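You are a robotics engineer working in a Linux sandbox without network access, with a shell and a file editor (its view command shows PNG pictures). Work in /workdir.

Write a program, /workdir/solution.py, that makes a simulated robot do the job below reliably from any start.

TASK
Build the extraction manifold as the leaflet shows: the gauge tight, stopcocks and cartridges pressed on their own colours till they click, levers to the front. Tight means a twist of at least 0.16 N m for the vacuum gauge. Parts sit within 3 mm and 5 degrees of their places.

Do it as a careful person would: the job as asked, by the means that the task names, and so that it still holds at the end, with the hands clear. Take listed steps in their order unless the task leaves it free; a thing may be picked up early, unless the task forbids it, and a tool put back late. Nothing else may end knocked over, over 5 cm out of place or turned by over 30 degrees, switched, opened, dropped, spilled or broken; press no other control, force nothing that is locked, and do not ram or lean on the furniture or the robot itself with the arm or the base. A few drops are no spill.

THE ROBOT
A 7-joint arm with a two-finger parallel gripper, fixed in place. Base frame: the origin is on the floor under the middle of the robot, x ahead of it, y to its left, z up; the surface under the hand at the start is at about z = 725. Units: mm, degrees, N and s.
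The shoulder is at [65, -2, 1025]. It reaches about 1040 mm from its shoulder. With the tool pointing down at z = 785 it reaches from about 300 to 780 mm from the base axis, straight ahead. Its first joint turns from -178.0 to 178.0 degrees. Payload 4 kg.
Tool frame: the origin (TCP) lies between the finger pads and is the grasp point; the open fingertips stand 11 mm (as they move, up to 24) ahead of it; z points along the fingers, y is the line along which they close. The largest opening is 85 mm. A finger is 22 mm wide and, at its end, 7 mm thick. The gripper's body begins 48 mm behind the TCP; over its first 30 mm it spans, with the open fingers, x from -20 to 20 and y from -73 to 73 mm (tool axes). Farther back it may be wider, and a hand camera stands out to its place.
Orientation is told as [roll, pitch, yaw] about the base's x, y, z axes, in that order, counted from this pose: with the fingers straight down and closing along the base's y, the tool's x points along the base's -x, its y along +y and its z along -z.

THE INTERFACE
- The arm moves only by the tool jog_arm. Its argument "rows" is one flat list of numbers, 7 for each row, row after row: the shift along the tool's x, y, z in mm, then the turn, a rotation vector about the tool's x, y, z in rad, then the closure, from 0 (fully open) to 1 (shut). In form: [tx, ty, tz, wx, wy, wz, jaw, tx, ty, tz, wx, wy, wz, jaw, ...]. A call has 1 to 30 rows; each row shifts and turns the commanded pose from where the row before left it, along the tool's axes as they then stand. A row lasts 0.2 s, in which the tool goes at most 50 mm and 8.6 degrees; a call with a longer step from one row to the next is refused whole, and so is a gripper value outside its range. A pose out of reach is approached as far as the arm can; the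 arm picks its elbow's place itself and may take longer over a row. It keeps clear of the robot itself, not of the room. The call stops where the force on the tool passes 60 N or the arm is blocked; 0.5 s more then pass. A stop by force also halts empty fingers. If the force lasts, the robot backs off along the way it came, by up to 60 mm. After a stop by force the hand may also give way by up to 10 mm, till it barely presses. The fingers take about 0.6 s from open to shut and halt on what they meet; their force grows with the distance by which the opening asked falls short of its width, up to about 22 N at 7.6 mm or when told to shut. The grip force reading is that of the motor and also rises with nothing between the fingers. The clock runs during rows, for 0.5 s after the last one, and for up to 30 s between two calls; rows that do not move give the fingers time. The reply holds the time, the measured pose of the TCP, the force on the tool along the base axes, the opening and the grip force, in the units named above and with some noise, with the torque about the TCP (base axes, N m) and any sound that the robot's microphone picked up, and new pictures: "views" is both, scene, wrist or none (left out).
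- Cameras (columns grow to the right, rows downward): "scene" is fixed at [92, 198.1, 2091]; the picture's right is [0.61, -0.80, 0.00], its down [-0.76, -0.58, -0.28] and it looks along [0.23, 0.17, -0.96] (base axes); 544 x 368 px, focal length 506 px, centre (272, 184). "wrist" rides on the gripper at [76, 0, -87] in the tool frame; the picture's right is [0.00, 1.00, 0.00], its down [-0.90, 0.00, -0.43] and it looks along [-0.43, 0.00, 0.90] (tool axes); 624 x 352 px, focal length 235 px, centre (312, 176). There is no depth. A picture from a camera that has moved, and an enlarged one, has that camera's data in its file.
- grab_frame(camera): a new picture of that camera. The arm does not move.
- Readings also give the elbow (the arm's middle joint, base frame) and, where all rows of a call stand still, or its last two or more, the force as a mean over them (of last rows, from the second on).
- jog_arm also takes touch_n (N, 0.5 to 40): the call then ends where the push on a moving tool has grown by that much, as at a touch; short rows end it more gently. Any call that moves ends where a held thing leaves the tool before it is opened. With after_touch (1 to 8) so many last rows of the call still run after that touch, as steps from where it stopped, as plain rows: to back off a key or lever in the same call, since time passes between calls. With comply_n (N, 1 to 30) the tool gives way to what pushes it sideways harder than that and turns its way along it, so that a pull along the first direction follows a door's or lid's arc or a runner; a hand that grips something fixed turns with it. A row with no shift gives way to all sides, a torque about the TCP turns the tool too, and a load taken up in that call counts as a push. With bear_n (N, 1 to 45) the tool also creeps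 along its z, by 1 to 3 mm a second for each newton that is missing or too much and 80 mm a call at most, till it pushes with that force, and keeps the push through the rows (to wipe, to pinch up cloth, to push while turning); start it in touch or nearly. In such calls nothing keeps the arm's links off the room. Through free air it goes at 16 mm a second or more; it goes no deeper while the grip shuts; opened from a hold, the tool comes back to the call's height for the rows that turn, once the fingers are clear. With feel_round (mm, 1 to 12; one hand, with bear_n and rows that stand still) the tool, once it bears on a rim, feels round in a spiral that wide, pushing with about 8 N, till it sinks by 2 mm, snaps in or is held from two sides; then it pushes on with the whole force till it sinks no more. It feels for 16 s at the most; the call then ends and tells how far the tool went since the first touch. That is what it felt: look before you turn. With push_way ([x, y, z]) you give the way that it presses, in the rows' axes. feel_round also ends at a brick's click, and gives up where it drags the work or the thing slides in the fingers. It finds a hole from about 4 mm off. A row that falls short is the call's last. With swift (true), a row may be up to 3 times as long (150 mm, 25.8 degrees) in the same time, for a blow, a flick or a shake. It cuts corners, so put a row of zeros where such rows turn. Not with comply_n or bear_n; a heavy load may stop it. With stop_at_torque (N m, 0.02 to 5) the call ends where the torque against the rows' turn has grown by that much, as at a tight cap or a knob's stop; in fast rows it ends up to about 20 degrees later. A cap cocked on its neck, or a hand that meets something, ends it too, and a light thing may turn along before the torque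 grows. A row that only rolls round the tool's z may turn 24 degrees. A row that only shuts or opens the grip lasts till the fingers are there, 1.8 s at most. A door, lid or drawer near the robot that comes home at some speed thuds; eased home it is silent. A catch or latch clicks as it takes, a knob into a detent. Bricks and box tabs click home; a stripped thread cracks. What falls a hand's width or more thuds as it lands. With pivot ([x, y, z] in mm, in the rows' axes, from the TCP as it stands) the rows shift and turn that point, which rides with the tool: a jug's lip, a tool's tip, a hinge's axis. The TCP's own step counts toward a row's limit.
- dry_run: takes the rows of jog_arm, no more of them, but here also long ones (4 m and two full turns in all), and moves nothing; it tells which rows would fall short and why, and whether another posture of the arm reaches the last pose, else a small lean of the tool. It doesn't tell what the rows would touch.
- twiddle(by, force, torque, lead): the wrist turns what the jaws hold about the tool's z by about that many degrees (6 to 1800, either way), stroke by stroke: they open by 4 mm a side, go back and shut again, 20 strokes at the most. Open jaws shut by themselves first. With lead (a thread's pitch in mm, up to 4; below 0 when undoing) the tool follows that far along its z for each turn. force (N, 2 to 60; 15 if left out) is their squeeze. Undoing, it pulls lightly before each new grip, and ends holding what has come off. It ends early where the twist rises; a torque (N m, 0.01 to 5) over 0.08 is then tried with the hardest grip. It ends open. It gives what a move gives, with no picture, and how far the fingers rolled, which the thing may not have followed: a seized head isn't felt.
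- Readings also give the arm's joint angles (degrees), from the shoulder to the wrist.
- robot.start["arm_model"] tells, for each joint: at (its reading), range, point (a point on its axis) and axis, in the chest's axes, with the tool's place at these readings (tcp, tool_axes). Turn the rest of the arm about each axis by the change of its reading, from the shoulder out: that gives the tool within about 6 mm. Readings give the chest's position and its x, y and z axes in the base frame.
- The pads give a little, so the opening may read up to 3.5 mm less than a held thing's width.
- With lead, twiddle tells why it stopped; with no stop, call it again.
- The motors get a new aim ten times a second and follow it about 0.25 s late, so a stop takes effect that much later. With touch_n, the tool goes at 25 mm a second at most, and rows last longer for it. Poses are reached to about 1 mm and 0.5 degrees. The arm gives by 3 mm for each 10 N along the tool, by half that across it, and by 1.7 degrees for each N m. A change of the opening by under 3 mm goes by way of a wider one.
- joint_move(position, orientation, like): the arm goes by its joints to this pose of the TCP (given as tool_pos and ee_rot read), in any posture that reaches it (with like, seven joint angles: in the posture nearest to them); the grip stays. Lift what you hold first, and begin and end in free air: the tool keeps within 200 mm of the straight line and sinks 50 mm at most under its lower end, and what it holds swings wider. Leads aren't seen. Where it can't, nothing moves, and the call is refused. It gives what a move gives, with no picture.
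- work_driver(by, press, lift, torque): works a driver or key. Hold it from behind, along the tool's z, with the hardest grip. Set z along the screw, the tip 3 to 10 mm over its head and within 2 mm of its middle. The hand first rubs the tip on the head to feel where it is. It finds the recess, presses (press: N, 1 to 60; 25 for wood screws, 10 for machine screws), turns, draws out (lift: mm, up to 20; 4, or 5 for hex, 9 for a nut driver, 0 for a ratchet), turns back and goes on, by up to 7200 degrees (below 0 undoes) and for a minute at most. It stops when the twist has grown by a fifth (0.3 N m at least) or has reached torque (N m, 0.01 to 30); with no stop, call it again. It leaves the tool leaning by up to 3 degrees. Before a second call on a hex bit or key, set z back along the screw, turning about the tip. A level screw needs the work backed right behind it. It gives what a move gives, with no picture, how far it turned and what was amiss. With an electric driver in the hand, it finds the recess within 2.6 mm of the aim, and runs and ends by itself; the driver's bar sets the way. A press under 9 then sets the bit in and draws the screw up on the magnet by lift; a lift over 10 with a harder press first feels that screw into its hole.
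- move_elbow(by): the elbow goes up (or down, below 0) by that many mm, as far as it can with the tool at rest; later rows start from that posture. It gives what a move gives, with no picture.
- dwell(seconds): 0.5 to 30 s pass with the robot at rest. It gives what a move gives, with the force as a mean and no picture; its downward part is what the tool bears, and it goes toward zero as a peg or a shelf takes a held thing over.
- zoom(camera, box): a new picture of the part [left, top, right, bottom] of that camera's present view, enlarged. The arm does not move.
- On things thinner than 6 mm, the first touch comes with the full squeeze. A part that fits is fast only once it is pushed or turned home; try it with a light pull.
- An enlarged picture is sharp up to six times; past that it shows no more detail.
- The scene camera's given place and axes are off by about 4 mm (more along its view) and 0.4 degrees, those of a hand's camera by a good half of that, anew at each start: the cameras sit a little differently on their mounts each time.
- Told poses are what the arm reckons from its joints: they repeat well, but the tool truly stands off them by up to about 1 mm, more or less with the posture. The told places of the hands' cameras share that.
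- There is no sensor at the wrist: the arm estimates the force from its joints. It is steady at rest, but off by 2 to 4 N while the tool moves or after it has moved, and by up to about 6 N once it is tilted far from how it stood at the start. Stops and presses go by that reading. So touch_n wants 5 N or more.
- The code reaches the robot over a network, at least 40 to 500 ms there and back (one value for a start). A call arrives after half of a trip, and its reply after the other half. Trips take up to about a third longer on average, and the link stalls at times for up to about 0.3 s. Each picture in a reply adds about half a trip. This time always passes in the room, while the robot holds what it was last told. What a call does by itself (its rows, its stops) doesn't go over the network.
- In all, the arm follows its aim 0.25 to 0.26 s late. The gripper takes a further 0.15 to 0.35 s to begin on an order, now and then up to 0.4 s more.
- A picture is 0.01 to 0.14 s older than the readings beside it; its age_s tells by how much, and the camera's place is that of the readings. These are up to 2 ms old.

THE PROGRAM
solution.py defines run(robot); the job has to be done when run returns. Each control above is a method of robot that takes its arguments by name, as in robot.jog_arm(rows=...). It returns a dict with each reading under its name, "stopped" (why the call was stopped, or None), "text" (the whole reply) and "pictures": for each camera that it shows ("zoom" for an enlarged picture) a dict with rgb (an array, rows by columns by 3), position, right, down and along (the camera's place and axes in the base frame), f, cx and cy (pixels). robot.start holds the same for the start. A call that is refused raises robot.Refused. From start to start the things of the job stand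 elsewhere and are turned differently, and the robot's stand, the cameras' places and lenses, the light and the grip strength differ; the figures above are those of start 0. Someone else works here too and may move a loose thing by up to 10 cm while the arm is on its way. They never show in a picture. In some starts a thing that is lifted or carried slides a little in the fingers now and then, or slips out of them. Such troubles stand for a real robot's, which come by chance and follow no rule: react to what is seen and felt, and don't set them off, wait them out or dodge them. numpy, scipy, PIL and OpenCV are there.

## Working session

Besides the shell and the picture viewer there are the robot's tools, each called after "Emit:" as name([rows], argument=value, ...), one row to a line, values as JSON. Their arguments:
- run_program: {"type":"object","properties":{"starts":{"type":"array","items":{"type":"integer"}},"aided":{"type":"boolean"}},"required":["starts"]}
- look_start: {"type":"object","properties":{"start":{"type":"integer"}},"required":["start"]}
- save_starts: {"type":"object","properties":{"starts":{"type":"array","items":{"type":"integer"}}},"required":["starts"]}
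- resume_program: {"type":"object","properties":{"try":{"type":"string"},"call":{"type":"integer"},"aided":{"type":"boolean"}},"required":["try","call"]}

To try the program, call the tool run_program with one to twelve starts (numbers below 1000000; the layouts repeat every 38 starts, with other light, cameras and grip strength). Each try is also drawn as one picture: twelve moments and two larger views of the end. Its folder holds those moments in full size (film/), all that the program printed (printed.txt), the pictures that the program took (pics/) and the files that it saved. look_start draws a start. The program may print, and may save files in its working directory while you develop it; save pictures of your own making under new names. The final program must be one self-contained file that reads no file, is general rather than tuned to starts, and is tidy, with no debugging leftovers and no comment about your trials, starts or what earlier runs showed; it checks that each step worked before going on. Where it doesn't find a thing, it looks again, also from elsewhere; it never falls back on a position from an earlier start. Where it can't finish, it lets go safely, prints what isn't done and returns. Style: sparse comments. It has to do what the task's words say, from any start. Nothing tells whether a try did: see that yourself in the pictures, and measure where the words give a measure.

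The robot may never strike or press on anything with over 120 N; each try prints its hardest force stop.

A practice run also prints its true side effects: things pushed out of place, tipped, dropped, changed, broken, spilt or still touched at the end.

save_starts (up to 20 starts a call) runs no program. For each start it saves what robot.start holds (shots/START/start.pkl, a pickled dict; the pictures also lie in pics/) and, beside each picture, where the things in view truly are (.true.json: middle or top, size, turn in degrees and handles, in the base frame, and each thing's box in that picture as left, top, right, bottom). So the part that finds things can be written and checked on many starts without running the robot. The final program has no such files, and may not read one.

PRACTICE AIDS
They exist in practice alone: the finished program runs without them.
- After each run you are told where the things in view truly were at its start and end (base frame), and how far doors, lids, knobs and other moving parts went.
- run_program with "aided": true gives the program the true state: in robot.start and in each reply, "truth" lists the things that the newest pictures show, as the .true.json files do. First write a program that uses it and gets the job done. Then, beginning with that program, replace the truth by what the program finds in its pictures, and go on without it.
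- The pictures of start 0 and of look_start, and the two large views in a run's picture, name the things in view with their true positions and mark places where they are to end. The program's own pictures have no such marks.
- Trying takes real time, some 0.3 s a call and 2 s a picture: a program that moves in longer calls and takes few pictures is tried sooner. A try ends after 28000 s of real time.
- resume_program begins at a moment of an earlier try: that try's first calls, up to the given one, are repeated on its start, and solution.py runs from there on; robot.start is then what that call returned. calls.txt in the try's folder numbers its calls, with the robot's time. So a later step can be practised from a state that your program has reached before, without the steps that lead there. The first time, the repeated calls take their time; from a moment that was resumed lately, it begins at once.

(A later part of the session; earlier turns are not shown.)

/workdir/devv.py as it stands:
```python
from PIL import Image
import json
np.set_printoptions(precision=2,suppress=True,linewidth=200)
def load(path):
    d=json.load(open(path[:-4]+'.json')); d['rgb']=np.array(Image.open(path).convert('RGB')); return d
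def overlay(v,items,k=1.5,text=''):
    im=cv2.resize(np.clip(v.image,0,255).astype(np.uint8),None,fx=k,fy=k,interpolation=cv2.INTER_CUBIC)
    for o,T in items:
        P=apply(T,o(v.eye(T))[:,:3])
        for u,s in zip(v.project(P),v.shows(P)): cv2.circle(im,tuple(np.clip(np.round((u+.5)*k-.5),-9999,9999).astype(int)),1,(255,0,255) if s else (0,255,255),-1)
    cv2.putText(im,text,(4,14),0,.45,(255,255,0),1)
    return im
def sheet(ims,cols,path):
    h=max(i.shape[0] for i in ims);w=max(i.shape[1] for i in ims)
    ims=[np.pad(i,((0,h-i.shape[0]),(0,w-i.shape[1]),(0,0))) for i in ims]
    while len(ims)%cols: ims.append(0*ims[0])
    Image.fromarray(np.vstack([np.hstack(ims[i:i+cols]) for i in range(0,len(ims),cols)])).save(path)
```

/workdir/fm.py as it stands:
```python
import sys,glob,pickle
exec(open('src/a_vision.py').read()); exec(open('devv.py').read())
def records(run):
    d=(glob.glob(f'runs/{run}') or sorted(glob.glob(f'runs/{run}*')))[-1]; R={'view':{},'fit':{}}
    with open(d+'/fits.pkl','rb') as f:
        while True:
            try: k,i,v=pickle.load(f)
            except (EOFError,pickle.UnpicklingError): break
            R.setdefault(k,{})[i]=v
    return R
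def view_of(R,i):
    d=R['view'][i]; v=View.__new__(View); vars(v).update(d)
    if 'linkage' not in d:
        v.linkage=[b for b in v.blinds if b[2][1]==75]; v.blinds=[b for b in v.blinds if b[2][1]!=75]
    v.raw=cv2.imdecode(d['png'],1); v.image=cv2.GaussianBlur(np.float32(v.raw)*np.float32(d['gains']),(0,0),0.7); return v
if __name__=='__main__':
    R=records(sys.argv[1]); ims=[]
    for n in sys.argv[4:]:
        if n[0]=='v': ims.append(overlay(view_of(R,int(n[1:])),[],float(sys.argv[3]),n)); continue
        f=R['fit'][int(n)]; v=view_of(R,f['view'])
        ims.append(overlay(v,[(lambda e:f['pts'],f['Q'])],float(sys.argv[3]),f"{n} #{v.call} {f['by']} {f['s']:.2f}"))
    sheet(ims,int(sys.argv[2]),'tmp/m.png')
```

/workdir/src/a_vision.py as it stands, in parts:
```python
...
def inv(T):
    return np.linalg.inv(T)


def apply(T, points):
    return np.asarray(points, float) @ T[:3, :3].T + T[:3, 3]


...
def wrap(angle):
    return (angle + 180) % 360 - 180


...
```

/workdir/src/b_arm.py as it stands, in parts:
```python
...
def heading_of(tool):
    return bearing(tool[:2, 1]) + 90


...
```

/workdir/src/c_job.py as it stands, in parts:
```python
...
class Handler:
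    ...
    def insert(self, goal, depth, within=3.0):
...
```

Emit:
run_program(starts=[3,4,5,7,9,10,12,13], aided=true)

```text
start 3: the program ran to its end; ended at 570 s after 374 calls; force stops 0; side effects: none; picture: runs/016_start3/film.png
truly, at the start (base frame, mm): vacuum tank middle [480.0, 381.0, 771.0], turned -145.0 degrees; grey tube rack middle [92.0, 536.0, 760.0], turned -47.0 degrees; collection tube middle [83.0, 651.0, 763.0], turned -37.0 degrees; collection tube middle [117.0, 626.0, 763.0], turned -37.0 degrees; collection tube middle [151.0, 601.0, 763.0], turned -37.0 degrees; collection tube middle [185.0, 576.0, 763.0], turned -37.0 degrees; manifold lid middle [283.0, 435.0, 739.0], turned -146.0 degrees; red stopcock middle [580.0, 199.0, 762.0], turned -38.0 degrees; red cartridge middle [596.0, 265.0, 763.0], turned -53.0 degrees; yellow stopcock middle [527.0, 269.0, 762.0], turned -73.0 degrees; yellow cartridge middle [646.0, 198.0, 763.0], turned -53.0 degrees; green stopcock middle [606.0, 165.0, 762.0], turned -23.0 degrees; green cartridge middle [570.0, 299.0, 763.0], turned -53.0 degrees; blue stopcock middle [553.0, 234.0, 762.0], turned -63.0 degrees; blue cartridge middle [621.0, 232.0, 763.0], turned -53.0 degrees; vacuum gauge middle [651.0, 281.0, 760.0], turned -53.0 degrees
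truly, at the end (base frame, mm): vacuum tank middle [480.0, 381.0, 771.0], turned -145.0 degrees; grey tube rack middle [508.0, 401.0, 773.0], turned -146.0 degrees; manifold lid middle [507.0, 400.0, 826.0], turned -145.0 degrees; red stopcock middle [556.0, 440.0, 849.0], turned -146.0 degrees; red cartridge middle [559.0, 436.0, 893.0], turned -27.0 degrees; yellow stopcock middle [521.0, 416.0, 849.0], turned -145.0 degrees; yellow cartridge middle [524.0, 412.0, 893.0], turned -27.0 degrees; green stopcock middle [487.0, 392.0, 849.0], turned -146.0 degrees; green cartridge middle [490.0, 388.0, 893.0], turned -55.0 degrees; blue stopcock middle [452.0, 369.0, 849.0], turned -146.0 degrees; blue cartridge middle [455.0, 365.0, 893.0], turned -30.0 degrees; vacuum gauge middle [387.0, 317.0, 774.0], turned 65.0 degrees; white fittings stand middle [611.0, 251.0, 739.0], turned -53.0 degrees; leaflet middle [657.0, 563.0, 858.0], turned -46.0 degrees
The manifold is built.

start 4: the program ran to its end; ended at 817 s after 397 calls; force stops 0; side effects: none; picture: runs/016_start4/film.png
truly, at the start (base frame, mm): vacuum tank middle [362.0, 492.0, 771.0], turned -170.0 degrees; grey tube rack middle [-4.0, 659.0, 760.0], turned -51.0 degrees; collection tube middle [87.0, 736.0, 763.0], turned -54.0 degrees; collection tube middle [112.0, 702.0, 763.0], turned -54.0 degrees; collection tube middle [136.0, 667.0, 763.0], turned -54.0 degrees; collection tube middle [160.0, 633.0, 763.0], turned -54.0 degrees; manifold lid middle [269.0, 796.0, 739.0], turned -73.0 degrees; red stopcock middle [556.0, 264.0, 762.0], turned -26.0 degrees; red cartridge middle [559.0, 332.0, 763.0], turned -41.0 degrees; yellow stopcock middle [491.0, 322.0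, 762.0], turned -61.0 degrees; yellow cartridge middle [621.0, 277.0, 763.0], turned -41.0 degrees; green stopcock middle [589.0, 236.0, 762.0], turned -11.0 degrees; green cartridge middle [527.0, 360.0, 763.0], turned -41.0 degrees; blue stopcock middle [523.0, 293.0, 762.0], turned -51.0 degrees; blue cartridge middle [590.0, 304.0, 763.0], turned -41.0 degrees; vacuum gauge middle [610.0, 359.0, 760.0], turned -41.0 degrees
truly, at the end (base frame, mm): vacuum tank middle [362.0, 492.0, 771.0], turned -170.0 degrees; grey tube rack middle [395.0, 498.0, 773.0], turned -170.0 degrees; manifold lid middle [394.0, 498.0, 826.0], turned -169.0 degrees; red stopcock middle [455.0, 514.0, 849.0], turned -170.0 degrees; red cartridge middle [456.0, 509.0, 893.0], turned -16.0 degrees; yellow stopcock middle [414.0, 506.0, 849.0], turned -169.0 degrees; yellow cartridge middle [415.0, 502.0, 893.0], turned -15.0 degrees; green stopcock middle [373.0, 499.0, 849.0], turned -169.0 degrees; green cartridge middle [373.0, 494.0, 893.0], turned -8.0 degrees; blue stopcock middle [333.0, 491.0, 849.0], turned 174.0 degrees; blue cartridge middle [332.0, 486.0, 893.0], turned -16.0 degrees; vacuum gauge middle [251.0, 472.0, 774.0], turned 88.0 degrees; white tube stand middle [124.0, 684.0, 738.0], turned -54.0 degrees; white fittings stand middle [577.0, 321.0, 739.0], turned -42.0 degrees; leaflet middle [666.0, 623.0, 858.0], turned -39.0 degrees
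The manifold is built.

start 5: the program ran to its end; ended at 612 s after 394 calls; force stops 0; side effects: none; picture: runs/016_start5/film.png
truly, at the start (base frame, mm): vacuum tank middle [368.0, 447.0, 771.0], turned -21.0 degrees; grey tube rack middle [17.0, 647.0, 760.0], turned -65.0 degrees; collection tube middle [104.0, 706.0, 763.0], turned -47.0 degrees; collection tube middle [132.0, 676.0, 763.0], turned -47.0 degrees; collection tube middle [161.0, 645.0, 763.0], turned -47.0 degrees; collection tube middle [190.0, 614.0, 763.0], turned -47.0 degrees; manifold lid middle [257.0, 704.0, 739.0], turned -31.0 degrees; red stopcock middle [663.0, 246.0, 762.0], turned -9.0 degrees; red cartridge middle [645.0, 312.0, 763.0], turned -24.0 degrees; yellow stopcock middle [583.0, 281.0, 762.0], turned -44.0 degrees; yellow cartridge middle [721.0, 278.0, 763.0], turned -24.0 degrees; green stopcock middle [703.0, 229.0, 762.0], turned 6.0 degrees; green cartridge middle [606.0, 328.0, 763.0], turned -24.0 degrees; blue stopcock middle [623.0, 264.0, 762.0], turned -34.0 degrees; blue cartridge middle [683.0, 295.0, 763.0], turned -24.0 degrees; vacuum gauge middle [686.0, 352.0, 760.0], turned -24.0 degrees
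truly, at the end (base frame, mm): vacuum tank middle [368.0, 447.0, 771.0], turned -21.0 degrees; grey tube rack middle [338.0, 458.0, 773.0], turned -21.0 degrees; manifold lid middle [337.0, 458.0, 826.0], turned -21.0 degrees; red stopcock middle [277.0, 476.0, 849.0], turned -21.0 degrees; red cartridge middle [279.0, 480.0, 893.0], turned 8.0 degrees; yellow stopcock middle [316.0, 461.0, 849.0], turned -21.0 degrees; yellow cartridge middle [318.0, 465.0, 893.0], turned 7.0 degrees; green stopcock middle [355.0, 446.0, 849.0], turned -21.0 degrees; green cartridge middle [357.0, 450.0, 893.0], turned 7.0 degrees; blue stopcock middle [395.0, 431.0, 849.0], turned -21.0 degrees; blue cartridge middle [396.0, 435.0, 893.0], turned 8.0 degrees; vacuum gauge middle [474.0, 407.0, 774.0], turned 64.0 degrees; leaflet middle [659.0, 649.0, 858.0], turned -48.0 degrees; white fittings stand middle [665.0, 307.0, 739.0], turned -24.0 degrees; white tube stand middle [147.0, 660.0, 738.0], turned -47.0 degrees
The manifold is built.

start 7: the program ran to its end; ended at 614 s after 384 calls; force stops 0; side effects: none; picture: runs/016_start7/film.png
truly, at the start (base frame, mm): vacuum tank middle [414.0, 436.0, 771.0], turned -82.0 degrees; grey tube rack middle [100.0, 491.0, 760.0], turned -36.0 degrees; collection tube middle [112.0, 605.0, 763.0], turned -46.0 degrees; collection tube middle [141.0, 575.0, 763.0], turned -46.0 degrees; collection tube middle [171.0, 545.0, 763.0], turned -46.0 degrees; collection tube middle [200.0, 515.0, 763.0], turned -46.0 degrees; manifold lid middle [281.0, 716.0, 739.0], turned -129.0 degrees; red stopcock middle [573.0, 160.0, 762.0], turned -10.0 degrees; red cartridge middle [556.0, 226.0, 763.0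], turned -25.0 degrees; yellow stopcock middle [495.0, 196.0, 762.0], turned -45.0 degrees; yellow cartridge middle [633.0, 190.0, 763.0], turned -25.0 degrees; green stopcock middle [613.0, 142.0, 762.0], turned 5.0 degrees; green cartridge middle [518.0, 243.0, 763.0], turned -25.0 degrees; blue stopcock middle [533.0, 178.0, 762.0], turned -35.0 degrees; blue cartridge middle [594.0, 208.0, 763.0], turned -25.0 degrees; vacuum gauge middle [598.0, 266.0, 760.0], turned -25.0 degrees
truly, at the end (base frame, mm): vacuum tank middle [413.0, 436.0, 771.0], turned -82.0 degrees; grey tube rack middle [408.0, 470.0, 773.0], turned -82.0 degrees; manifold lid middle [408.0, 470.0, 826.0], turned -82.0 degrees; red stopcock middle [395.0, 531.0, 849.0], turned -82.0 degrees; red cartridge middle [400.0, 532.0, 893.0], turned 8.0 degrees; yellow stopcock middle [401.0, 490.0, 849.0], turned -82.0 degrees; yellow cartridge middle [405.0, 490.0, 893.0], turned 8.0 degrees; green stopcock middle [406.0, 448.0, 849.0], turned -82.0 degrees; green cartridge middle [411.0, 449.0, 893.0], turned 8.0 degrees; blue stopcock middle [412.0, 406.0, 849.0], turned -82.0 degrees; blue cartridge middle [417.0, 407.0, 893.0], turned 8.0 degrees; vacuum gauge middle [429.0, 324.0, 774.0], turned 61.0 degrees; white fittings stand middle [576.0, 220.0, 739.0], turned -25.0 degrees; leaflet middle [698.0, 577.0, 858.0], turned -53.0 degrees; white tube stand middle [156.0, 560.0, 738.0], turned -46.0 degrees
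The manifold is built.

start 9: the program ran to its end; ended at 722 s after 407 calls; force stops 0; side effects: none; picture: runs/016_start9/film.png
truly, at the start (base frame, mm): vacuum tank middle [440.0, 467.0, 771.0], turned -126.0 degrees; grey tube rack middle [91.0, 564.0, 760.0], turned -37.0 degrees; collection tube middle [118.0, 675.0, 763.0], turned -43.0 degrees; collection tube middle [149.0, 646.0, 763.0], turned -43.0 degrees; collection tube middle [180.0, 617.0, 763.0], turned -43.0 degrees; collection tube middle [210.0, 588.0, 763.0], turned -43.0 degrees; manifold lid middle [291.0, 747.0, 739.0], turned 122.0 degrees; red stopcock middle [606.0, 221.0, 762.0], turned 0.0 degrees; red cartridge middle [578.0, 283.0, 763.0], turned -15.0 degrees; yellow stopcock middle [523.0, 243.0, 762.0], turned -35.0 degrees; yellow cartridge middle [659.0, 261.0, 763.0], turned -15.0 degrees; green stopcock middle [648.0, 210.0, 762.0], turned 15.0 degrees; green cartridge middle [538.0, 294.0, 763.0], turned -15.0 degrees; blue stopcock middle [564.0, 232.0, 762.0], turned -25.0 degrees; blue cartridge middle [619.0, 272.0, 763.0], turned -15.0 degrees; vacuum gauge middle [612.0, 330.0, 760.0], turned -15.0 degrees
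truly, at the end (base frame, mm): vacuum tank middle [439.0, 467.0, 771.0], turned -126.0 degrees; grey tube rack middle [459.0, 493.0, 773.0], turned -126.0 degrees; manifold lid middle [458.0, 493.0, 826.0], turned -126.0 degrees; red stopcock middle [491.0, 547.0, 849.0], turned -126.0 degrees; red cartridge middle [495.0, 544.0, 893.0], turned -1.0 degrees; yellow stopcock middle [467.0, 513.0, 849.0], turned -126.0 degrees; yellow cartridge middle [470.0, 510.0, 893.0], turned 29.0 degrees; green stopcock middle [442.0, 479.0, 849.0], turned -126.0 degrees; green cartridge middle [446.0, 476.0, 893.0], turned -12.0 degrees; blue stopcock middle [417.0, 445.0, 849.0], turned -126.0 degrees; blue cartridge middle [421.0, 443.0, 893.0], turned 29.0 degrees; vacuum gauge middle [373.0, 376.0, 774.0], turned 70.0 degrees; white fittings stand middle [599.0, 281.0, 739.0], turned -15.0 degrees; leaflet middle [565.0, 780.0, 858.0], turned -45.0 degrees; white tube stand middle [164.0, 632.0, 738.0], turned -43.0 degrees
The manifold is built.

start 10: the program ran to its end; ended at 676 s after 388 calls; force stops 0; side effects: none; picture: runs/016_start10/film.png
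truly, at the start (base frame, mm): vacuum tank middle [340.0, 320.0, 771.0], turned 96.0 degrees; grey tube rack middle [43.0, 484.0, 760.0], turned 155.0 degrees; collection tube middle [154.0, 573.0, 763.0], turned -60.0 degrees; collection tube middle [175.0, 537.0, 763.0], turned -60.0 degrees; collection tube middle [195.0, 500.0, 763.0], turned -60.0 degrees; collection tube middle [216.0, 464.0, 763.0], turned -60.0 degrees; manifold lid middle [271.0, 692.0, 739.0], turned -30.0 degrees; red stopcock middle [606.0, 193.0, 762.0], turned -23.0 degrees; red cartridge middle [605.0, 261.0, 763.0], turned -38.0 degrees; yellow stopcock middle [538.0, 247.0, 762.0], turned -58.0 degrees; yellow cartridge middle [671.0, 209.0, 763.0], turned -38.0 degrees; green stopcock middle [640.0, 167.0, 762.0], turned -8.0 degrees; green cartridge middle [572.0, 287.0, 763.0], turned -38.0 degrees; blue stopcock middle [572.0, 220.0, 762.0], turned -48.0 degrees; blue cartridge middle [638.0, 235.0, 763.0], turned -38.0 degrees; vacuum gauge middle [655.0, 290.0, 760.0], turned -38.0 degrees
truly, at the end (base frame, mm): vacuum tank middle [340.0, 320.0, 771.0], turned 96.0 degrees; grey tube rack middle [345.0, 288.0, 773.0], turned 97.0 degrees; manifold lid middle [343.0, 288.0, 826.0], turned 96.0 degrees; red stopcock middle [355.0, 226.0, 849.0], turned 96.0 degrees; red cartridge middle [350.0, 226.0, 893.0], turned -19.0 degrees; yellow stopcock middle [350.0, 268.0, 849.0], turned 97.0 degrees; yellow cartridge middle [346.0, 268.0, 893.0], turned -19.0 degrees; green stopcock middle [346.0, 310.0, 849.0], turned 96.0 degrees; green cartridge middle [341.0, 309.0, 893.0], turned -19.0 degrees; blue stopcock middle [341.0, 351.0, 849.0], turned 96.0 degrees; blue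 cartridge middle [336.0, 351.0, 893.0], turned -19.0 degrees; vacuum gauge middle [328.0, 433.0, 774.0], turned 78.0 degrees; white tube stand middle [185.0, 518.0, 738.0], turned -61.0 degrees; white fittings stand middle [624.0, 251.0, 739.0], turned -38.0 degrees; leaflet middle [628.0, 618.0, 858.0], turned -45.0 degrees
The manifold is built.

start 12: the program ran to its end; ended at 657 s after 385 calls; force stops 0; side effects: none; picture: runs/016_start12/film.png
truly, at the start (base frame, mm): vacuum tank middle [252.0, 441.0, 771.0], turned 35.0 degrees; grey tube rack middle [21.0, 486.0, 760.0], turned -44.0 degrees; collection tube middle [20.0, 647.0, 763.0], turned -41.0 degrees; collection tube middle [51.0, 619.0, 763.0], turned -41.0 degrees; collection tube middle [83.0, 592.0, 763.0], turned -41.0 degrees; collection tube middle [114.0, 564.0, 763.0], turned -41.0 degrees; manifold lid middle [138.0, 763.0, 739.0], turned 71.0 degrees; red stopcock middle [476.0, 51.0, 762.0], turned -32.0 degrees; red cartridge middle [485.0, 119.0, 763.0], turned -47.0 degrees; yellow stopcock middle [417.0, 115.0, 762.0], turned -67.0 degrees; yellow cartridge middle [542.0, 58.0, 763.0], turned -47.0 degrees; green stopcock middle [506.0, 20.0, 762.0], turned -17.0 degrees; green cartridge middle [456.0, 150.0, 763.0], turned -47.0 degrees; blue stopcock middle [446.0, 84.0, 762.0], turned -57.0 degrees; blue cartridge middle [514.0, 88.0, 763.0], turned -47.0 degrees; vacuum gauge middle [539.0, 141.0, 760.0], turned -47.0 degrees
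truly, at the end (base frame, mm): vacuum tank middle [252.0, 441.0, 771.0], turned 35.0 degrees; manifold lid middle [225.0, 421.0, 826.0], turned 35.0 degrees; red stopcock middle [176.0, 381.0, 849.0], turned 34.0 degrees; red cartridge middle [173.0, 385.0, 893.0], turned 9.0 degrees; yellow stopcock middle [210.0, 405.0, 849.0], turned 35.0 degrees; yellow cartridge middle [208.0, 409.0, 893.0], turned 8.0 degrees; green stopcock middle [246.0, 430.0, 849.0], turned 51.0 degrees; green cartridge middle [242.0, 433.0, 893.0], turned 9.0 degrees; blue stopcock middle [279.0, 453.0, 849.0], turned 35.0 degrees; blue cartridge middle [276.0, 457.0, 893.0], turned 10.0 degrees; vacuum gauge middle [345.0, 505.0, 774.0], turned 81.0 degrees; leaflet middle [494.0, 617.0, 858.0], turned -39.0 degrees; white tube stand middle [67.0, 606.0, 738.0], turned -42.0 degrees
The manifold is built.

start 13: the program ran to its end; ended at 585 s after 379 calls; force stops 0; side effects: none; picture: runs/016_start13/film.png
truly, at the start (base frame, mm): vacuum tank middle [231.0, 436.0, 771.0], turned -171.0 degrees; grey tube rack middle [-24.0, 532.0, 760.0], turned -40.0 degrees; collection tube middle [88.0, 691.0, 763.0], turned -65.0 degrees; collection tube middle [106.0, 652.0, 763.0], turned -65.0 degrees; collection tube middle [123.0, 614.0, 763.0], turned -65.0 degrees; collection tube middle [141.0, 576.0, 763.0], turned -65.0 degrees; manifold lid middle [231.0, 829.0, 739.0], turned -146.0 degrees; red stopcock middle [423.0, 261.0, 762.0], turned -56.0 degrees; red cartridge middle [459.0, 319.0, 763.0], turned -71.0 degrees; yellow stopcock middle [395.0, 343.0, 762.0], turned -91.0 degrees; yellow cartridge middle [486.0, 240.0, 763.0], turned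 -71.0 degrees; green stopcock middle [438.0, 221.0, 762.0], turned -41.0 degrees; green cartridge middle [445.0, 359.0, 763.0], turned -71.0 degrees; blue stopcock middle [409.0, 303.0, 762.0], turned -81.0 degrees; blue cartridge middle [472.0, 280.0, 763.0], turned -71.0 degrees; vacuum gauge middle [517.0, 317.0, 760.0], turned -71.0 degrees
truly, at the end (base frame, mm): vacuum tank middle [231.0, 436.0, 771.0], turned -171.0 degrees; grey tube rack middle [264.0, 443.0, 773.0], turned 9.0 degrees; manifold lid middle [264.0, 441.0, 826.0], turned -172.0 degrees; red stopcock middle [325.0, 455.0, 849.0], turned -172.0 degrees; red cartridge middle [326.0, 451.0, 893.0], turned -56.0 degrees; yellow stopcock middle [284.0, 449.0, 849.0], turned -171.0 degrees; yellow cartridge middle [285.0, 445.0, 893.0], turned -57.0 degrees; green stopcock middle [242.0, 443.0, 849.0], turned -171.0 degrees; green cartridge middle [243.0, 438.0, 893.0], turned -57.0 degrees; blue stopcock middle [201.0, 437.0, 849.0], turned -171.0 degrees; blue cartridge middle [202.0, 433.0, 893.0], turned -16.0 degrees; vacuum gauge middle [119.0, 420.0, 774.0], turned -18.0 degrees; white tube stand middle [115.0, 633.0, 738.0], turned -65.0 degrees; white fittings stand middle [469.0, 301.0, 739.0], turned -71.0 degrees; leaflet middle [553.0, 641.0, 858.0], turned -34.0 degrees
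The manifold is built.
```

```bash
cd /workdir; for d in runs/016*; do echo "## $d"; grep -E "LEVER|HOLD.*stopc" $d/log.txt | paste - - | cut -c1-120; grep -E "SLID|!!!|feel_|true tilt [2-9]|true tilt [0-9][0-9]" $d/log.txt | cut -c1-200; tail -1 $d/log.txt; done
```

```text
## runs/016_start10
LEVER 0.2	HOLD red stopcock tilt 0.2 err [-0.5 -0.1 -0.8] yaw 0.2 true tilt 0
LEVER -0.2	HOLD yellow stopcock tilt 0.2 err [-1. -0.6 -0.2] yaw -0.5 true tilt 0
LEVER 0.6	HOLD green stopcock SLID [2.7 -0.1 -4.2 0. 2.9 0. ] tilt 2.9 err [-3.8 -0.7 3.5] yaw -0.5 true tilt 0
LEVER 0.3	HOLD blue stopcock tilt 0.1 err [-0. -0.4 0.1] yaw 0.3 true tilt 0
HOLD green stopcock SLID [2.7 -0.1 -4.2 0. 2.9 0. ] tilt 2.9 err [-3.8 -0.7 3.5] yaw -0.5 true tilt 0
#264 476.3 6 press<plug bear_=20,feel_=4 [339.5,308.8,871.9] [-0.1,-3.0,6.5] F[-0.2,-2.3,2.4] M0.11 w12.9 j-46,108,105 >> the tool went since the first touch: [-6.3,-1.2,-7.3] | heard: snap | stopped 
END real 646
## runs/016_start12
LEVER -0.5	HOLD red stopcock SLID [2.7 -0.2 -3.6 0. 3.6 0. ] tilt 3.7 err [-1.7 3.3 3.5] yaw 0.7 true tilt 0
LEVER 0.2	HOLD yellow stopcock tilt 0.4 err [0.5 -0.8 -0.3] yaw -0.4 true tilt 0
LEVER 5.7	HOLD green stopcock SLID [0.5 -0.1 -1.3 0. 0.7 0. ] tilt 0.8 err [-0.1 -0.8 -0.2] yaw -16.2 true tilt 1
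LEVER 0.6	HOLD blue stopcock SLID [1.9 -0.2 -2.8 0. 3. 0. ] tilt 2.8 err [-1.4 2.2 2.9] yaw -0.0 true tilt 0
HOLD rack SLID [0.1 0.1 6.5 0. 1.1 0. ] tilt 1.1 err [0.1 0.6 -0.6] yaw -0.4 true tilt 0
HOLD red stopcock SLID [2.7 -0.2 -3.6 0. 3.6 0. ] tilt 3.7 err [-1.7 3.3 3.5] yaw 0.7 true tilt 0
#222 390.6 6 press<plug bear_=20,feel_=4 [173.3,387.4,871.6] [0.3,-2.4,-54.8] F[-0.4,-1.9,-0.8] M0.08 w12.8 j-46,107,19 >> the tool went since the first touch: [-2.8,2.6,-7.4] | heard: snap | stopped 
HOLD green stopcock SLID [0.5 -0.1 -1.3 0. 0.7 0. ] tilt 0.8 err [-0.1 -0.8 -0.2] yaw -16.2 true tilt 1
HOLD blue stopcock SLID [1.9 -0.2 -2.8 0. 3. 0. ] tilt 2.8 err [-1.4 2.2 2.9] yaw -0.0 true tilt 0
#289 499.7 6 press<plug bear_=20,feel_=4 [276.9,456.4,871.4] [0.5,-0.9,-55.0] F[0.6,-0.5,-0.2] M0.09 w12.8 j-42,88,34 >> the tool went since the first touch: [-1.7,-0.8,-7.4] | heard: snap | stopped i
END real 631
## runs/016_start13
LEVER -0.7	HOLD red stopcock tilt 0.3 err [-0.2 0.3 0.3] yaw 0.4 true tilt 0
LEVER -0.0	HOLD yellow stopcock tilt 0.4 err [-0.1 -0.1 0. ] yaw -0.7 true tilt 0
LEVER 0.1	HOLD green stopcock tilt 0.3 err [-0.4 -0.5 -0.3] yaw -0.6 true tilt 0
LEVER -1.1	HOLD blue stopcock tilt 0.1 err [-0.3 -1.1 -0.5] yaw -0.7 true tilt 0
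END real 558
## runs/016_start3
LEVER -0.8	HOLD red stopcock tilt 0.1 err [0.1 0.1 -0.3] yaw 0.4 true tilt 0
LEVER 0.0	HOLD yellow stopcock tilt 0.2 err [0.5 -0.4 -0.2] yaw -0.6 true tilt 0
LEVER -0.4	HOLD green stopcock tilt 0.2 err [-0.1 -0.4 0.2] yaw 0.5 true tilt 0
LEVER 0.1	HOLD blue stopcock tilt 0.1 err [0.6 -0.5 0.6] yaw 0.3 true tilt 0
END real 563
## runs/016_start4
LEVER 0.4	HOLD red stopcock tilt 0.1 err [0.7 -0.3 0.6] yaw -0.0 true tilt 0
LEVER -0.1	HOLD yellow stopcock tilt 0.4 err [0.5 -0. -0.4] yaw 0.5 true tilt 0
LEVER -1.3	HOLD green stopcock SLID [2. -0.4 -2.7 0. 2.5 0. ] tilt 2.7 err [1.1 -2.9 2.2] yaw -0.4 true tilt 0
LEVER 3.0	HOLD blue stopcock SLID [1.6 0.4 -3.3 0. 4.1 0. ] tilt 3.9 err [-0.6 -2.8 2.4] yaw 16.4 true tilt 1
HOLD green stopcock SLID [2. -0.4 -2.7 0. 2.5 0. ] tilt 2.7 err [1.1 -2.9 2.2] yaw -0.4 true tilt 0
#272 574.3 6 press<plug bear_=20,feel_=4 [373.1,494.0,871.0] [-1.0,-2.6,100.2] F[-0.8,-0.6,-3.7] M0.03 w12.7 j6,74,-133 >> the tool went since the first touch: [-3.1,-4.1,-7.6] | heard: snap | stopped
HOLD blue stopcock SLID [1.6 0.4 -3.3 0. 4.1 0. ] tilt 3.9 err [-0.6 -2.8 2.4] yaw 16.4 true tilt 1
#297 628.2 6 press<plug bear_=20,feel_=4 [332.2,484.7,871.0] [-1.0,-3.5,99.5] F[-1.3,-1.4,-0.5] M-0.06 w12.7 j6,82,-136 >> the tool went since the first touch: [-1.2,-5.7,-7.3] | heard: snap | stopped
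END real 735
## runs/016_start5
LEVER -0.1	HOLD red stopcock SLID [3.2 0. -4.2 0. 2.8 0. ] tilt 2.7 err [2. 3.5 3.8] yaw -0.4 true tilt 0
LEVER -0.6	HOLD yellow stopcock tilt 0.1 err [-0.4 -1. -0.6] yaw 0.8 true tilt 0
LEVER 0.4	HOLD green stopcock SLID [0.7 -0.1 -1.2 0. 0.3 0. ] tilt 0.2 err [-0.3 0.2 0.9] yaw -0.7 true tilt 0
LEVER -0.5	HOLD blue stopcock tilt 0.3 err [0. -0.6 -0.7] yaw 0.3 true tilt 0
HOLD red stopcock SLID [3.2 0. -4.2 0. 2.8 0. ] tilt 2.7 err [2. 3.5 3.8] yaw -0.4 true tilt 0
#226 370.8 6 press<plug bear_=20,feel_=4 [278.8,479.7,871.1] [-0.1,-1.2,-111.3] F[-0.7,3.5,2.2] M-0.01 w12.9 j39,84,26 >> the tool went since the first touch: [0.9,2.2,-7.7] | heard: snap | stopped in
HOLD green stopcock SLID [0.7 -0.1 -1.2 0. 0.3 0. ] tilt 0.2 err [-0.3 0.2 0.9] yaw -0.7 true tilt 0
END real 612
## runs/016_start7
LEVER -0.1	HOLD red stopcock tilt 0.2 err [0.1 0.4 0.2] yaw -0.5 true tilt 0
LEVER -0.1	HOLD yellow stopcock tilt 0.2 err [-1.1 0.2 0.5] yaw -0.1 true tilt 0
LEVER 0.2	HOLD green stopcock SLID [0.2 -0.3 -1. 0. 1.7 0. ] tilt 1.7 err [0.5 0.7 1. ] yaw 0.1 true tilt 1
LEVER -0.4	HOLD blue stopcock tilt 0.1 err [-0.3 0.4 -0.4] yaw 0.1 true tilt 0
HOLD green stopcock SLID [0.2 -0.3 -1. 0. 1.7 0. ] tilt 1.7 err [0.5 0.7 1. ] yaw 0.1 true tilt 1
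END real 607
## runs/016_start9
LEVER -0.5	HOLD red stopcock tilt 0.2 err [-0.1 -0.7 0.2] yaw -0.2 true tilt 1
LEVER -0.4	HOLD yellow stopcock tilt 0.2 err [-0. 0.1 -0.7] yaw 0.7 true tilt 0
LEVER -0.2	HOLD green stopcock tilt 0.1 err [-1.1 0. -0.1] yaw 0.0 true tilt 0
LEVER -0.2	HOLD blue stopcock tilt 0.1 err [-0.5 -0.4 -0.6] yaw -0.3 true tilt 0
END real 696
```

```bash
cd /workdir && awk '/=== green stopcock/{f=1} /=== blue stopcock/{f=0} f' runs/016_start12/log.txt | cut -c1-170 | head -24; grep "stopcock read_tray" runs/016_start12/log.txt;  awk '/=== blue stopcock/{f=1} /=== red cart/{f=0} f' runs/016_start4/log.txt | grep fit | grep -v '#' | cut -c1-170 | head -24; grep "stopcock read_tray" runs/016_start4/log.txt
```

```text
=== green stopcock at call 250 real 365
#251 438.4 19 travel<travel [505.4,23.3,831.1] [-0.1,0.2,-106.8] F[-0.4,0.1,-0.6] M0.08 w24.0 j-30,103,48
fit111 tray sight<pick s0.97 d[0.2 0.2 0. 0. 0. 0. ] -> [499.2 102.8 725. -47. 0. ]
fit112 above pick<fit_stopcock s1.00 d[0. -0.1 0. 0. 0. 0. ] -> [507. 23.9 745. -16.7 0. ]
#254 440.2 2 pick<fit_stopcock [506.6,23.7,807.5] [-0.1,0.2,-106.8] F[0.8,0.4,-1.0] M0.07 w23.7 j-28,104,46
#255 441.7 4 align<pick [506.6,23.6,805.3] [-0.1,0.2,-106.8] F[1.1,1.2,-1.8] M0.08 w24.0 j-28,104,46
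#256 443.2 4 align<pick [507.1,23.8,805.7] [0.0,-0.3,-107.2] F[0.6,0.9,-2.6] M0.06 w24.0 j-28,104,46
#257 445.9 10 pick<fit_stopcock touch=9 [506.9,23.8,784.4] [0.0,-0.3,-107.2] F[-0.8,1.9,-2.0] M0.04 w24.0 j-26,105,44
#258 447.4 2 grip<pick [507.0,23.8,784.6] [0.0,-0.3,-107.2] F[-1.1,1.7,-1.8] M0.08 w12.8 j-26,105,44
fit113 above pick<fit_stopcock s0.68 d[0.1 0. 0. 0. 0. 0. ] -> [507.1 23.9 745. -16.9 0. ]
fit114 carried pick<fit_stopcock s0.70 d[0.1 0.1 -0.1 0. 0.1 0. ] -> [507.2 23.8 784.7 72.8 179.8]
#260 448.9 2 pick<fit_stopcock [506.5,23.3,796.2] [0.0,-0.3,-107.2] F[-1.7,-0.5,-1.7] M0.08 w12.8 j-27,104,45
#261 453.7 20 travel<travel [243.7,434.4,900.2] [0.2,-0.2,-55.5] F[0.7,-0.8,-2.2] M-0.04 w13.1 j-46,93,31
fit115 lid sight<bring s0.97 d[-0.3 -0.3 0.1 0. 0. 0. ] -> [225.8 421.7 812.1 34.9 0. ]
fit116 carried check_hold<fit_stopcock s0.68 d[0.5 -0.1 -1.3 0. 0.7 0. ] -> [243.4 434.8 901.6 124.5 179.4]
LEVER 5.7
HOLD green stopcock SLID [0.5 -0.1 -1.3 0. 0.7 0. ] tilt 0.8 err [-0.1 -0.8 -0.2] yaw -16.2 true tilt 1
#264 455.5 2 lower<plug [243.2,433.8,885.9] [0.2,-1.0,-55.5] F[0.6,0.2,-2.7] M0.08 w13.1 j-44,94,30
#265 457.2 5 align<lower [243.3,433.6,880.5] [-0.3,-1.1,-55.5] F[1.4,-0.1,-1.8] M0.05 w13.1 j-44,94,30
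#266 461.0 13 lower<plug touch=7 [243.2,433.5,870.8] [0.0,-1.0,-55.4] F[0.0,0.6,-1.9] M0.11 w13.1 j-44,95,29 >> heard: snap | TOUCH
#267 462.3 3 press<plug bear_=12 [243.2,433.5,870.8] [0.2,-1.0,-55.4] F[-0.7,-3.2,13.7] M0.16 w13.1 j-43,95,29
#268 464.0 2 grip<release [243.1,433.4,870.8] [0.1,-1.0,-55.4] F[0.0,1.2,-2.3] M0.08 w24.0 j-43,95,29
#269 465.3 3 release<plug [243.4,434.0,886.1] [0.1,-1.0,-55.4] F[-0.4,0.3,-2.3] M-0.09 w24.0 j-44,94,30
#270 466.9 4 release<plug [243.1,433.5,916.1] [0.1,-1.0,-55.4] F[0.1,0.0,-1.9] M-0.01 w24.0 j-46,91,32
fit33 stopcock read_tray<attempt s0.89 d[0.1 0.2 0. 0. 0. 0. ] -> [421.4 116.4 745. -47. 0. ]
fit34 stopcock read_tray<attempt s0.91 d[0. 0.2 0. 0. 0. 0. ] -> [449.9 85.7 745. -47. 0. ]
fit35 stopcock read_tray<attempt s0.94 d[0. 0.2 0. 0. 0. 0. ] -> [478.6 55. 745. -47. 0. ]
fit36 stopcock read_tray<attempt s0.93 d[0. 0.2 0. 0. 0. 0. ] -> [507.2 24.3 745. -47. 0. ]
fit123 tray sight<pick s1.00 d[-0.1 0.2 0. 0. 0. -0.1] -> [574.1 318.3 725. -41.6 0. ]
fit124 above pick<fit_stopcock s0.97 d[0. 0.1 0. 0. 0. 0. ] -> [526.5 296.2 745. -51.4 0. ]
fit125 above pick<fit_stopcock s0.75 d[-0.6 -0.3 0. 0. 0. 0. ] -> [525.8 296.8 745. -51.6 0. ]
fit126 carried pick<fit_stopcock s0.77 d[-0.2 -0.5 -0.1 0. 0.3 0. ] -> [525.6 296.6 784.8 38.1 179.4]
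fit127 lid sight<bring s0.86 d[1.9 -0.5 0. 0. 0. -0.1] -> [394.4 498.4 812.2 -169.8 0. ]
fit128 carried check_hold<fit_stopcock s0.58 d[0. 0.3 -1. 0. 0.8 0. ] -> [334.2 487.2 903.1 -79.9 178.8]
fit129 carried check_hold<fit_stopcock s0.71 d[10.8 0.4 -10.2 0. -1.9 0. ] -> [334.4 485.7 905.4 -79.9 175.6]
fit130 stopcock confirm<plug s0.66 d[-0.2 0.8 0. 0. 0. 0. ] -> [332.7 486.5 832.2 -169.8 0. ]
fit33 stopcock read_tray<attempt s0.89 d[0. 0.1 0. 0. 0. 0. ] -> [495. 324.1 745. -41.6 0. ]
fit34 stopcock read_tray<attempt s0.90 d[0. 0.1 0. 0. 0. 0. ] -> [526.4 296.2 745. -41.6 0. ]
fit35 stopcock read_tray<attempt s0.93 d[0. 0.1 0. 0. 0. 0. ] -> [557.9 268.3 745. -41.6 0. ]
fit36 stopcock read_tray<attempt s0.95 d[0.1 0.1 0. 0. 0. 0. ] -> [589.3 240.5 745. -41.6 0. ]
```

```bash
cd /workdir && cat > tmp/t5.py <<'E'
import sys; sys.path.insert(0,'.')
from fm import *
ims=[]
for run,nm,ids in (('016_start12','green',(113,116,117)),('016_start4','blue',(125,128,130)),('016_start5','red',None)):
    R=records(run)
    if not ids: ids=[i for i,f in R['fit'].items() if f['step']=='red stopcock' and f['name'] in('carried','stopcock')][:3]
    for i in ids:
        f=R['fit'][i]; v=view_of(R,f['view']); t=[t for t in v.truth if t['name']==nm+' stopcock'][0]
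        print(run,i,t['centre'],t['yaw'],t['tilt'],t['foot_top_z'],'rel yaw',round(wrap(t['yaw']-heading_of(v.now)+90),1),'rel',apply(inv(v.now),t['centre']).round(1))
        ims.append(overlay(v,[],0.9,f"{run} {f['by']}"))
sheet(ims,3,'tmp/m.png')
E
python3 tmp/t5.py
```

```text
Traceback (most recent call last):
  File "/workdir/tmp/t5.py", line 9, in <module>
    print(run,i,t['centre'],t['yaw'],t['tilt'],t['foot_top_z'],'rel yaw',round(wrap(t['yaw']-heading_of(v.now)+90),1),'rel',apply(inv(v.now),t['centre']).round(1))
                                                                                             ^^^^^^^^^^
NameError: name 'heading_of' is not defined
```

View /workdir/tmp/m.png

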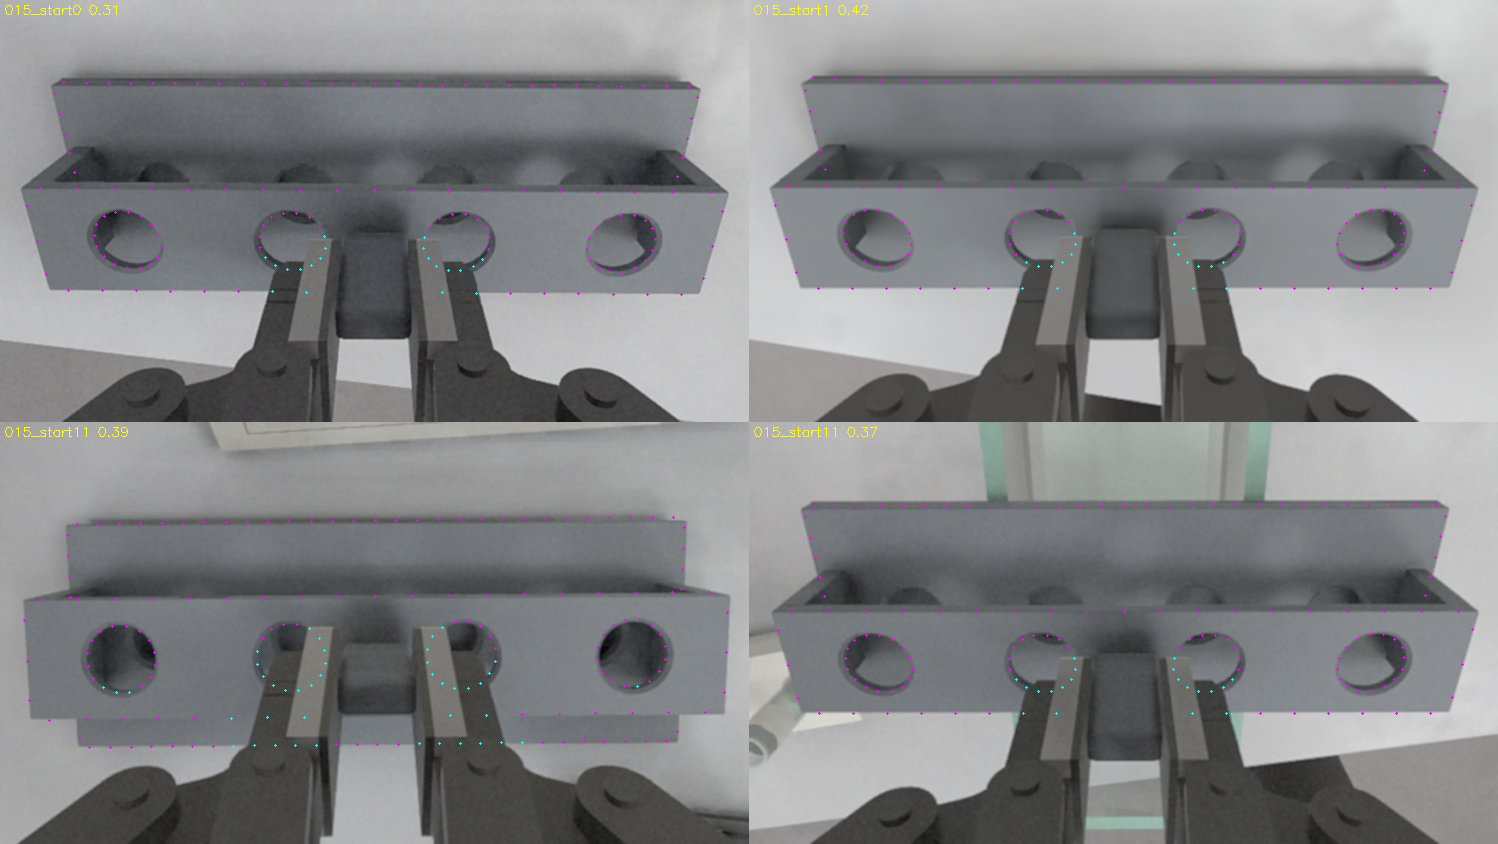

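```bash
cd /workdir && sed -i "s|exec(open('src/a_vision.py').read()); exec|exec(''.join(open(f).read() for f in sorted(glob.glob('src/*.py')))); exec|" fm.py && python3 tmp/t5.py
```

```text
016_start12 113 [506.0, 20.0, 762.0] -17.0 0 [745.0, 779.0] rel yaw 0.2 rel [-3.8  0.2 22.6]
016_start12 116 [246.0, 432.0, 879.0] 51.0 1 [861.0, 896.0] rel yaw 16.5 rel [-3.2  0.5 21.2]
016_start12 117 [246.0, 431.0, 849.0] 50.0 0 [832.0, 866.0] rel yaw 15.4 rel [-2.5  0.9 67.2]
016_start4 125 [522.0, 294.0, 762.0] -51.0 1 [745.0, 779.0] rel yaw 0.9 rel [-4.7 -0.6 22.7]
016_start4 128 [334.0, 491.0, 880.0] 174.0 1 [863.0, 897.0] rel yaw -16.1 rel [-3.9 -0.5 22. ]
016_start4 130 [333.0, 491.0, 849.0] 175.0 0 [832.0, 866.0] rel yaw -14.4 rel [-1.6 -0.5 66.4]
016_start5 93 [663.0, 246.0, 762.0] -9.0 0 [745.0, 779.0] rel yaw -0.4 rel [-4.   0.8 22.1]
016_start5 95 [276.0, 477.0, 879.0] -21.0 0 [862.0, 896.0] rel yaw 0.3 rel [-4.3 -0.6 21.9]
016_start5 96 [277.0, 476.0, 849.0] -21.0 0 [832.0, 866.0] rel yaw 0.2 rel [-2.8  0.  70.3]
```

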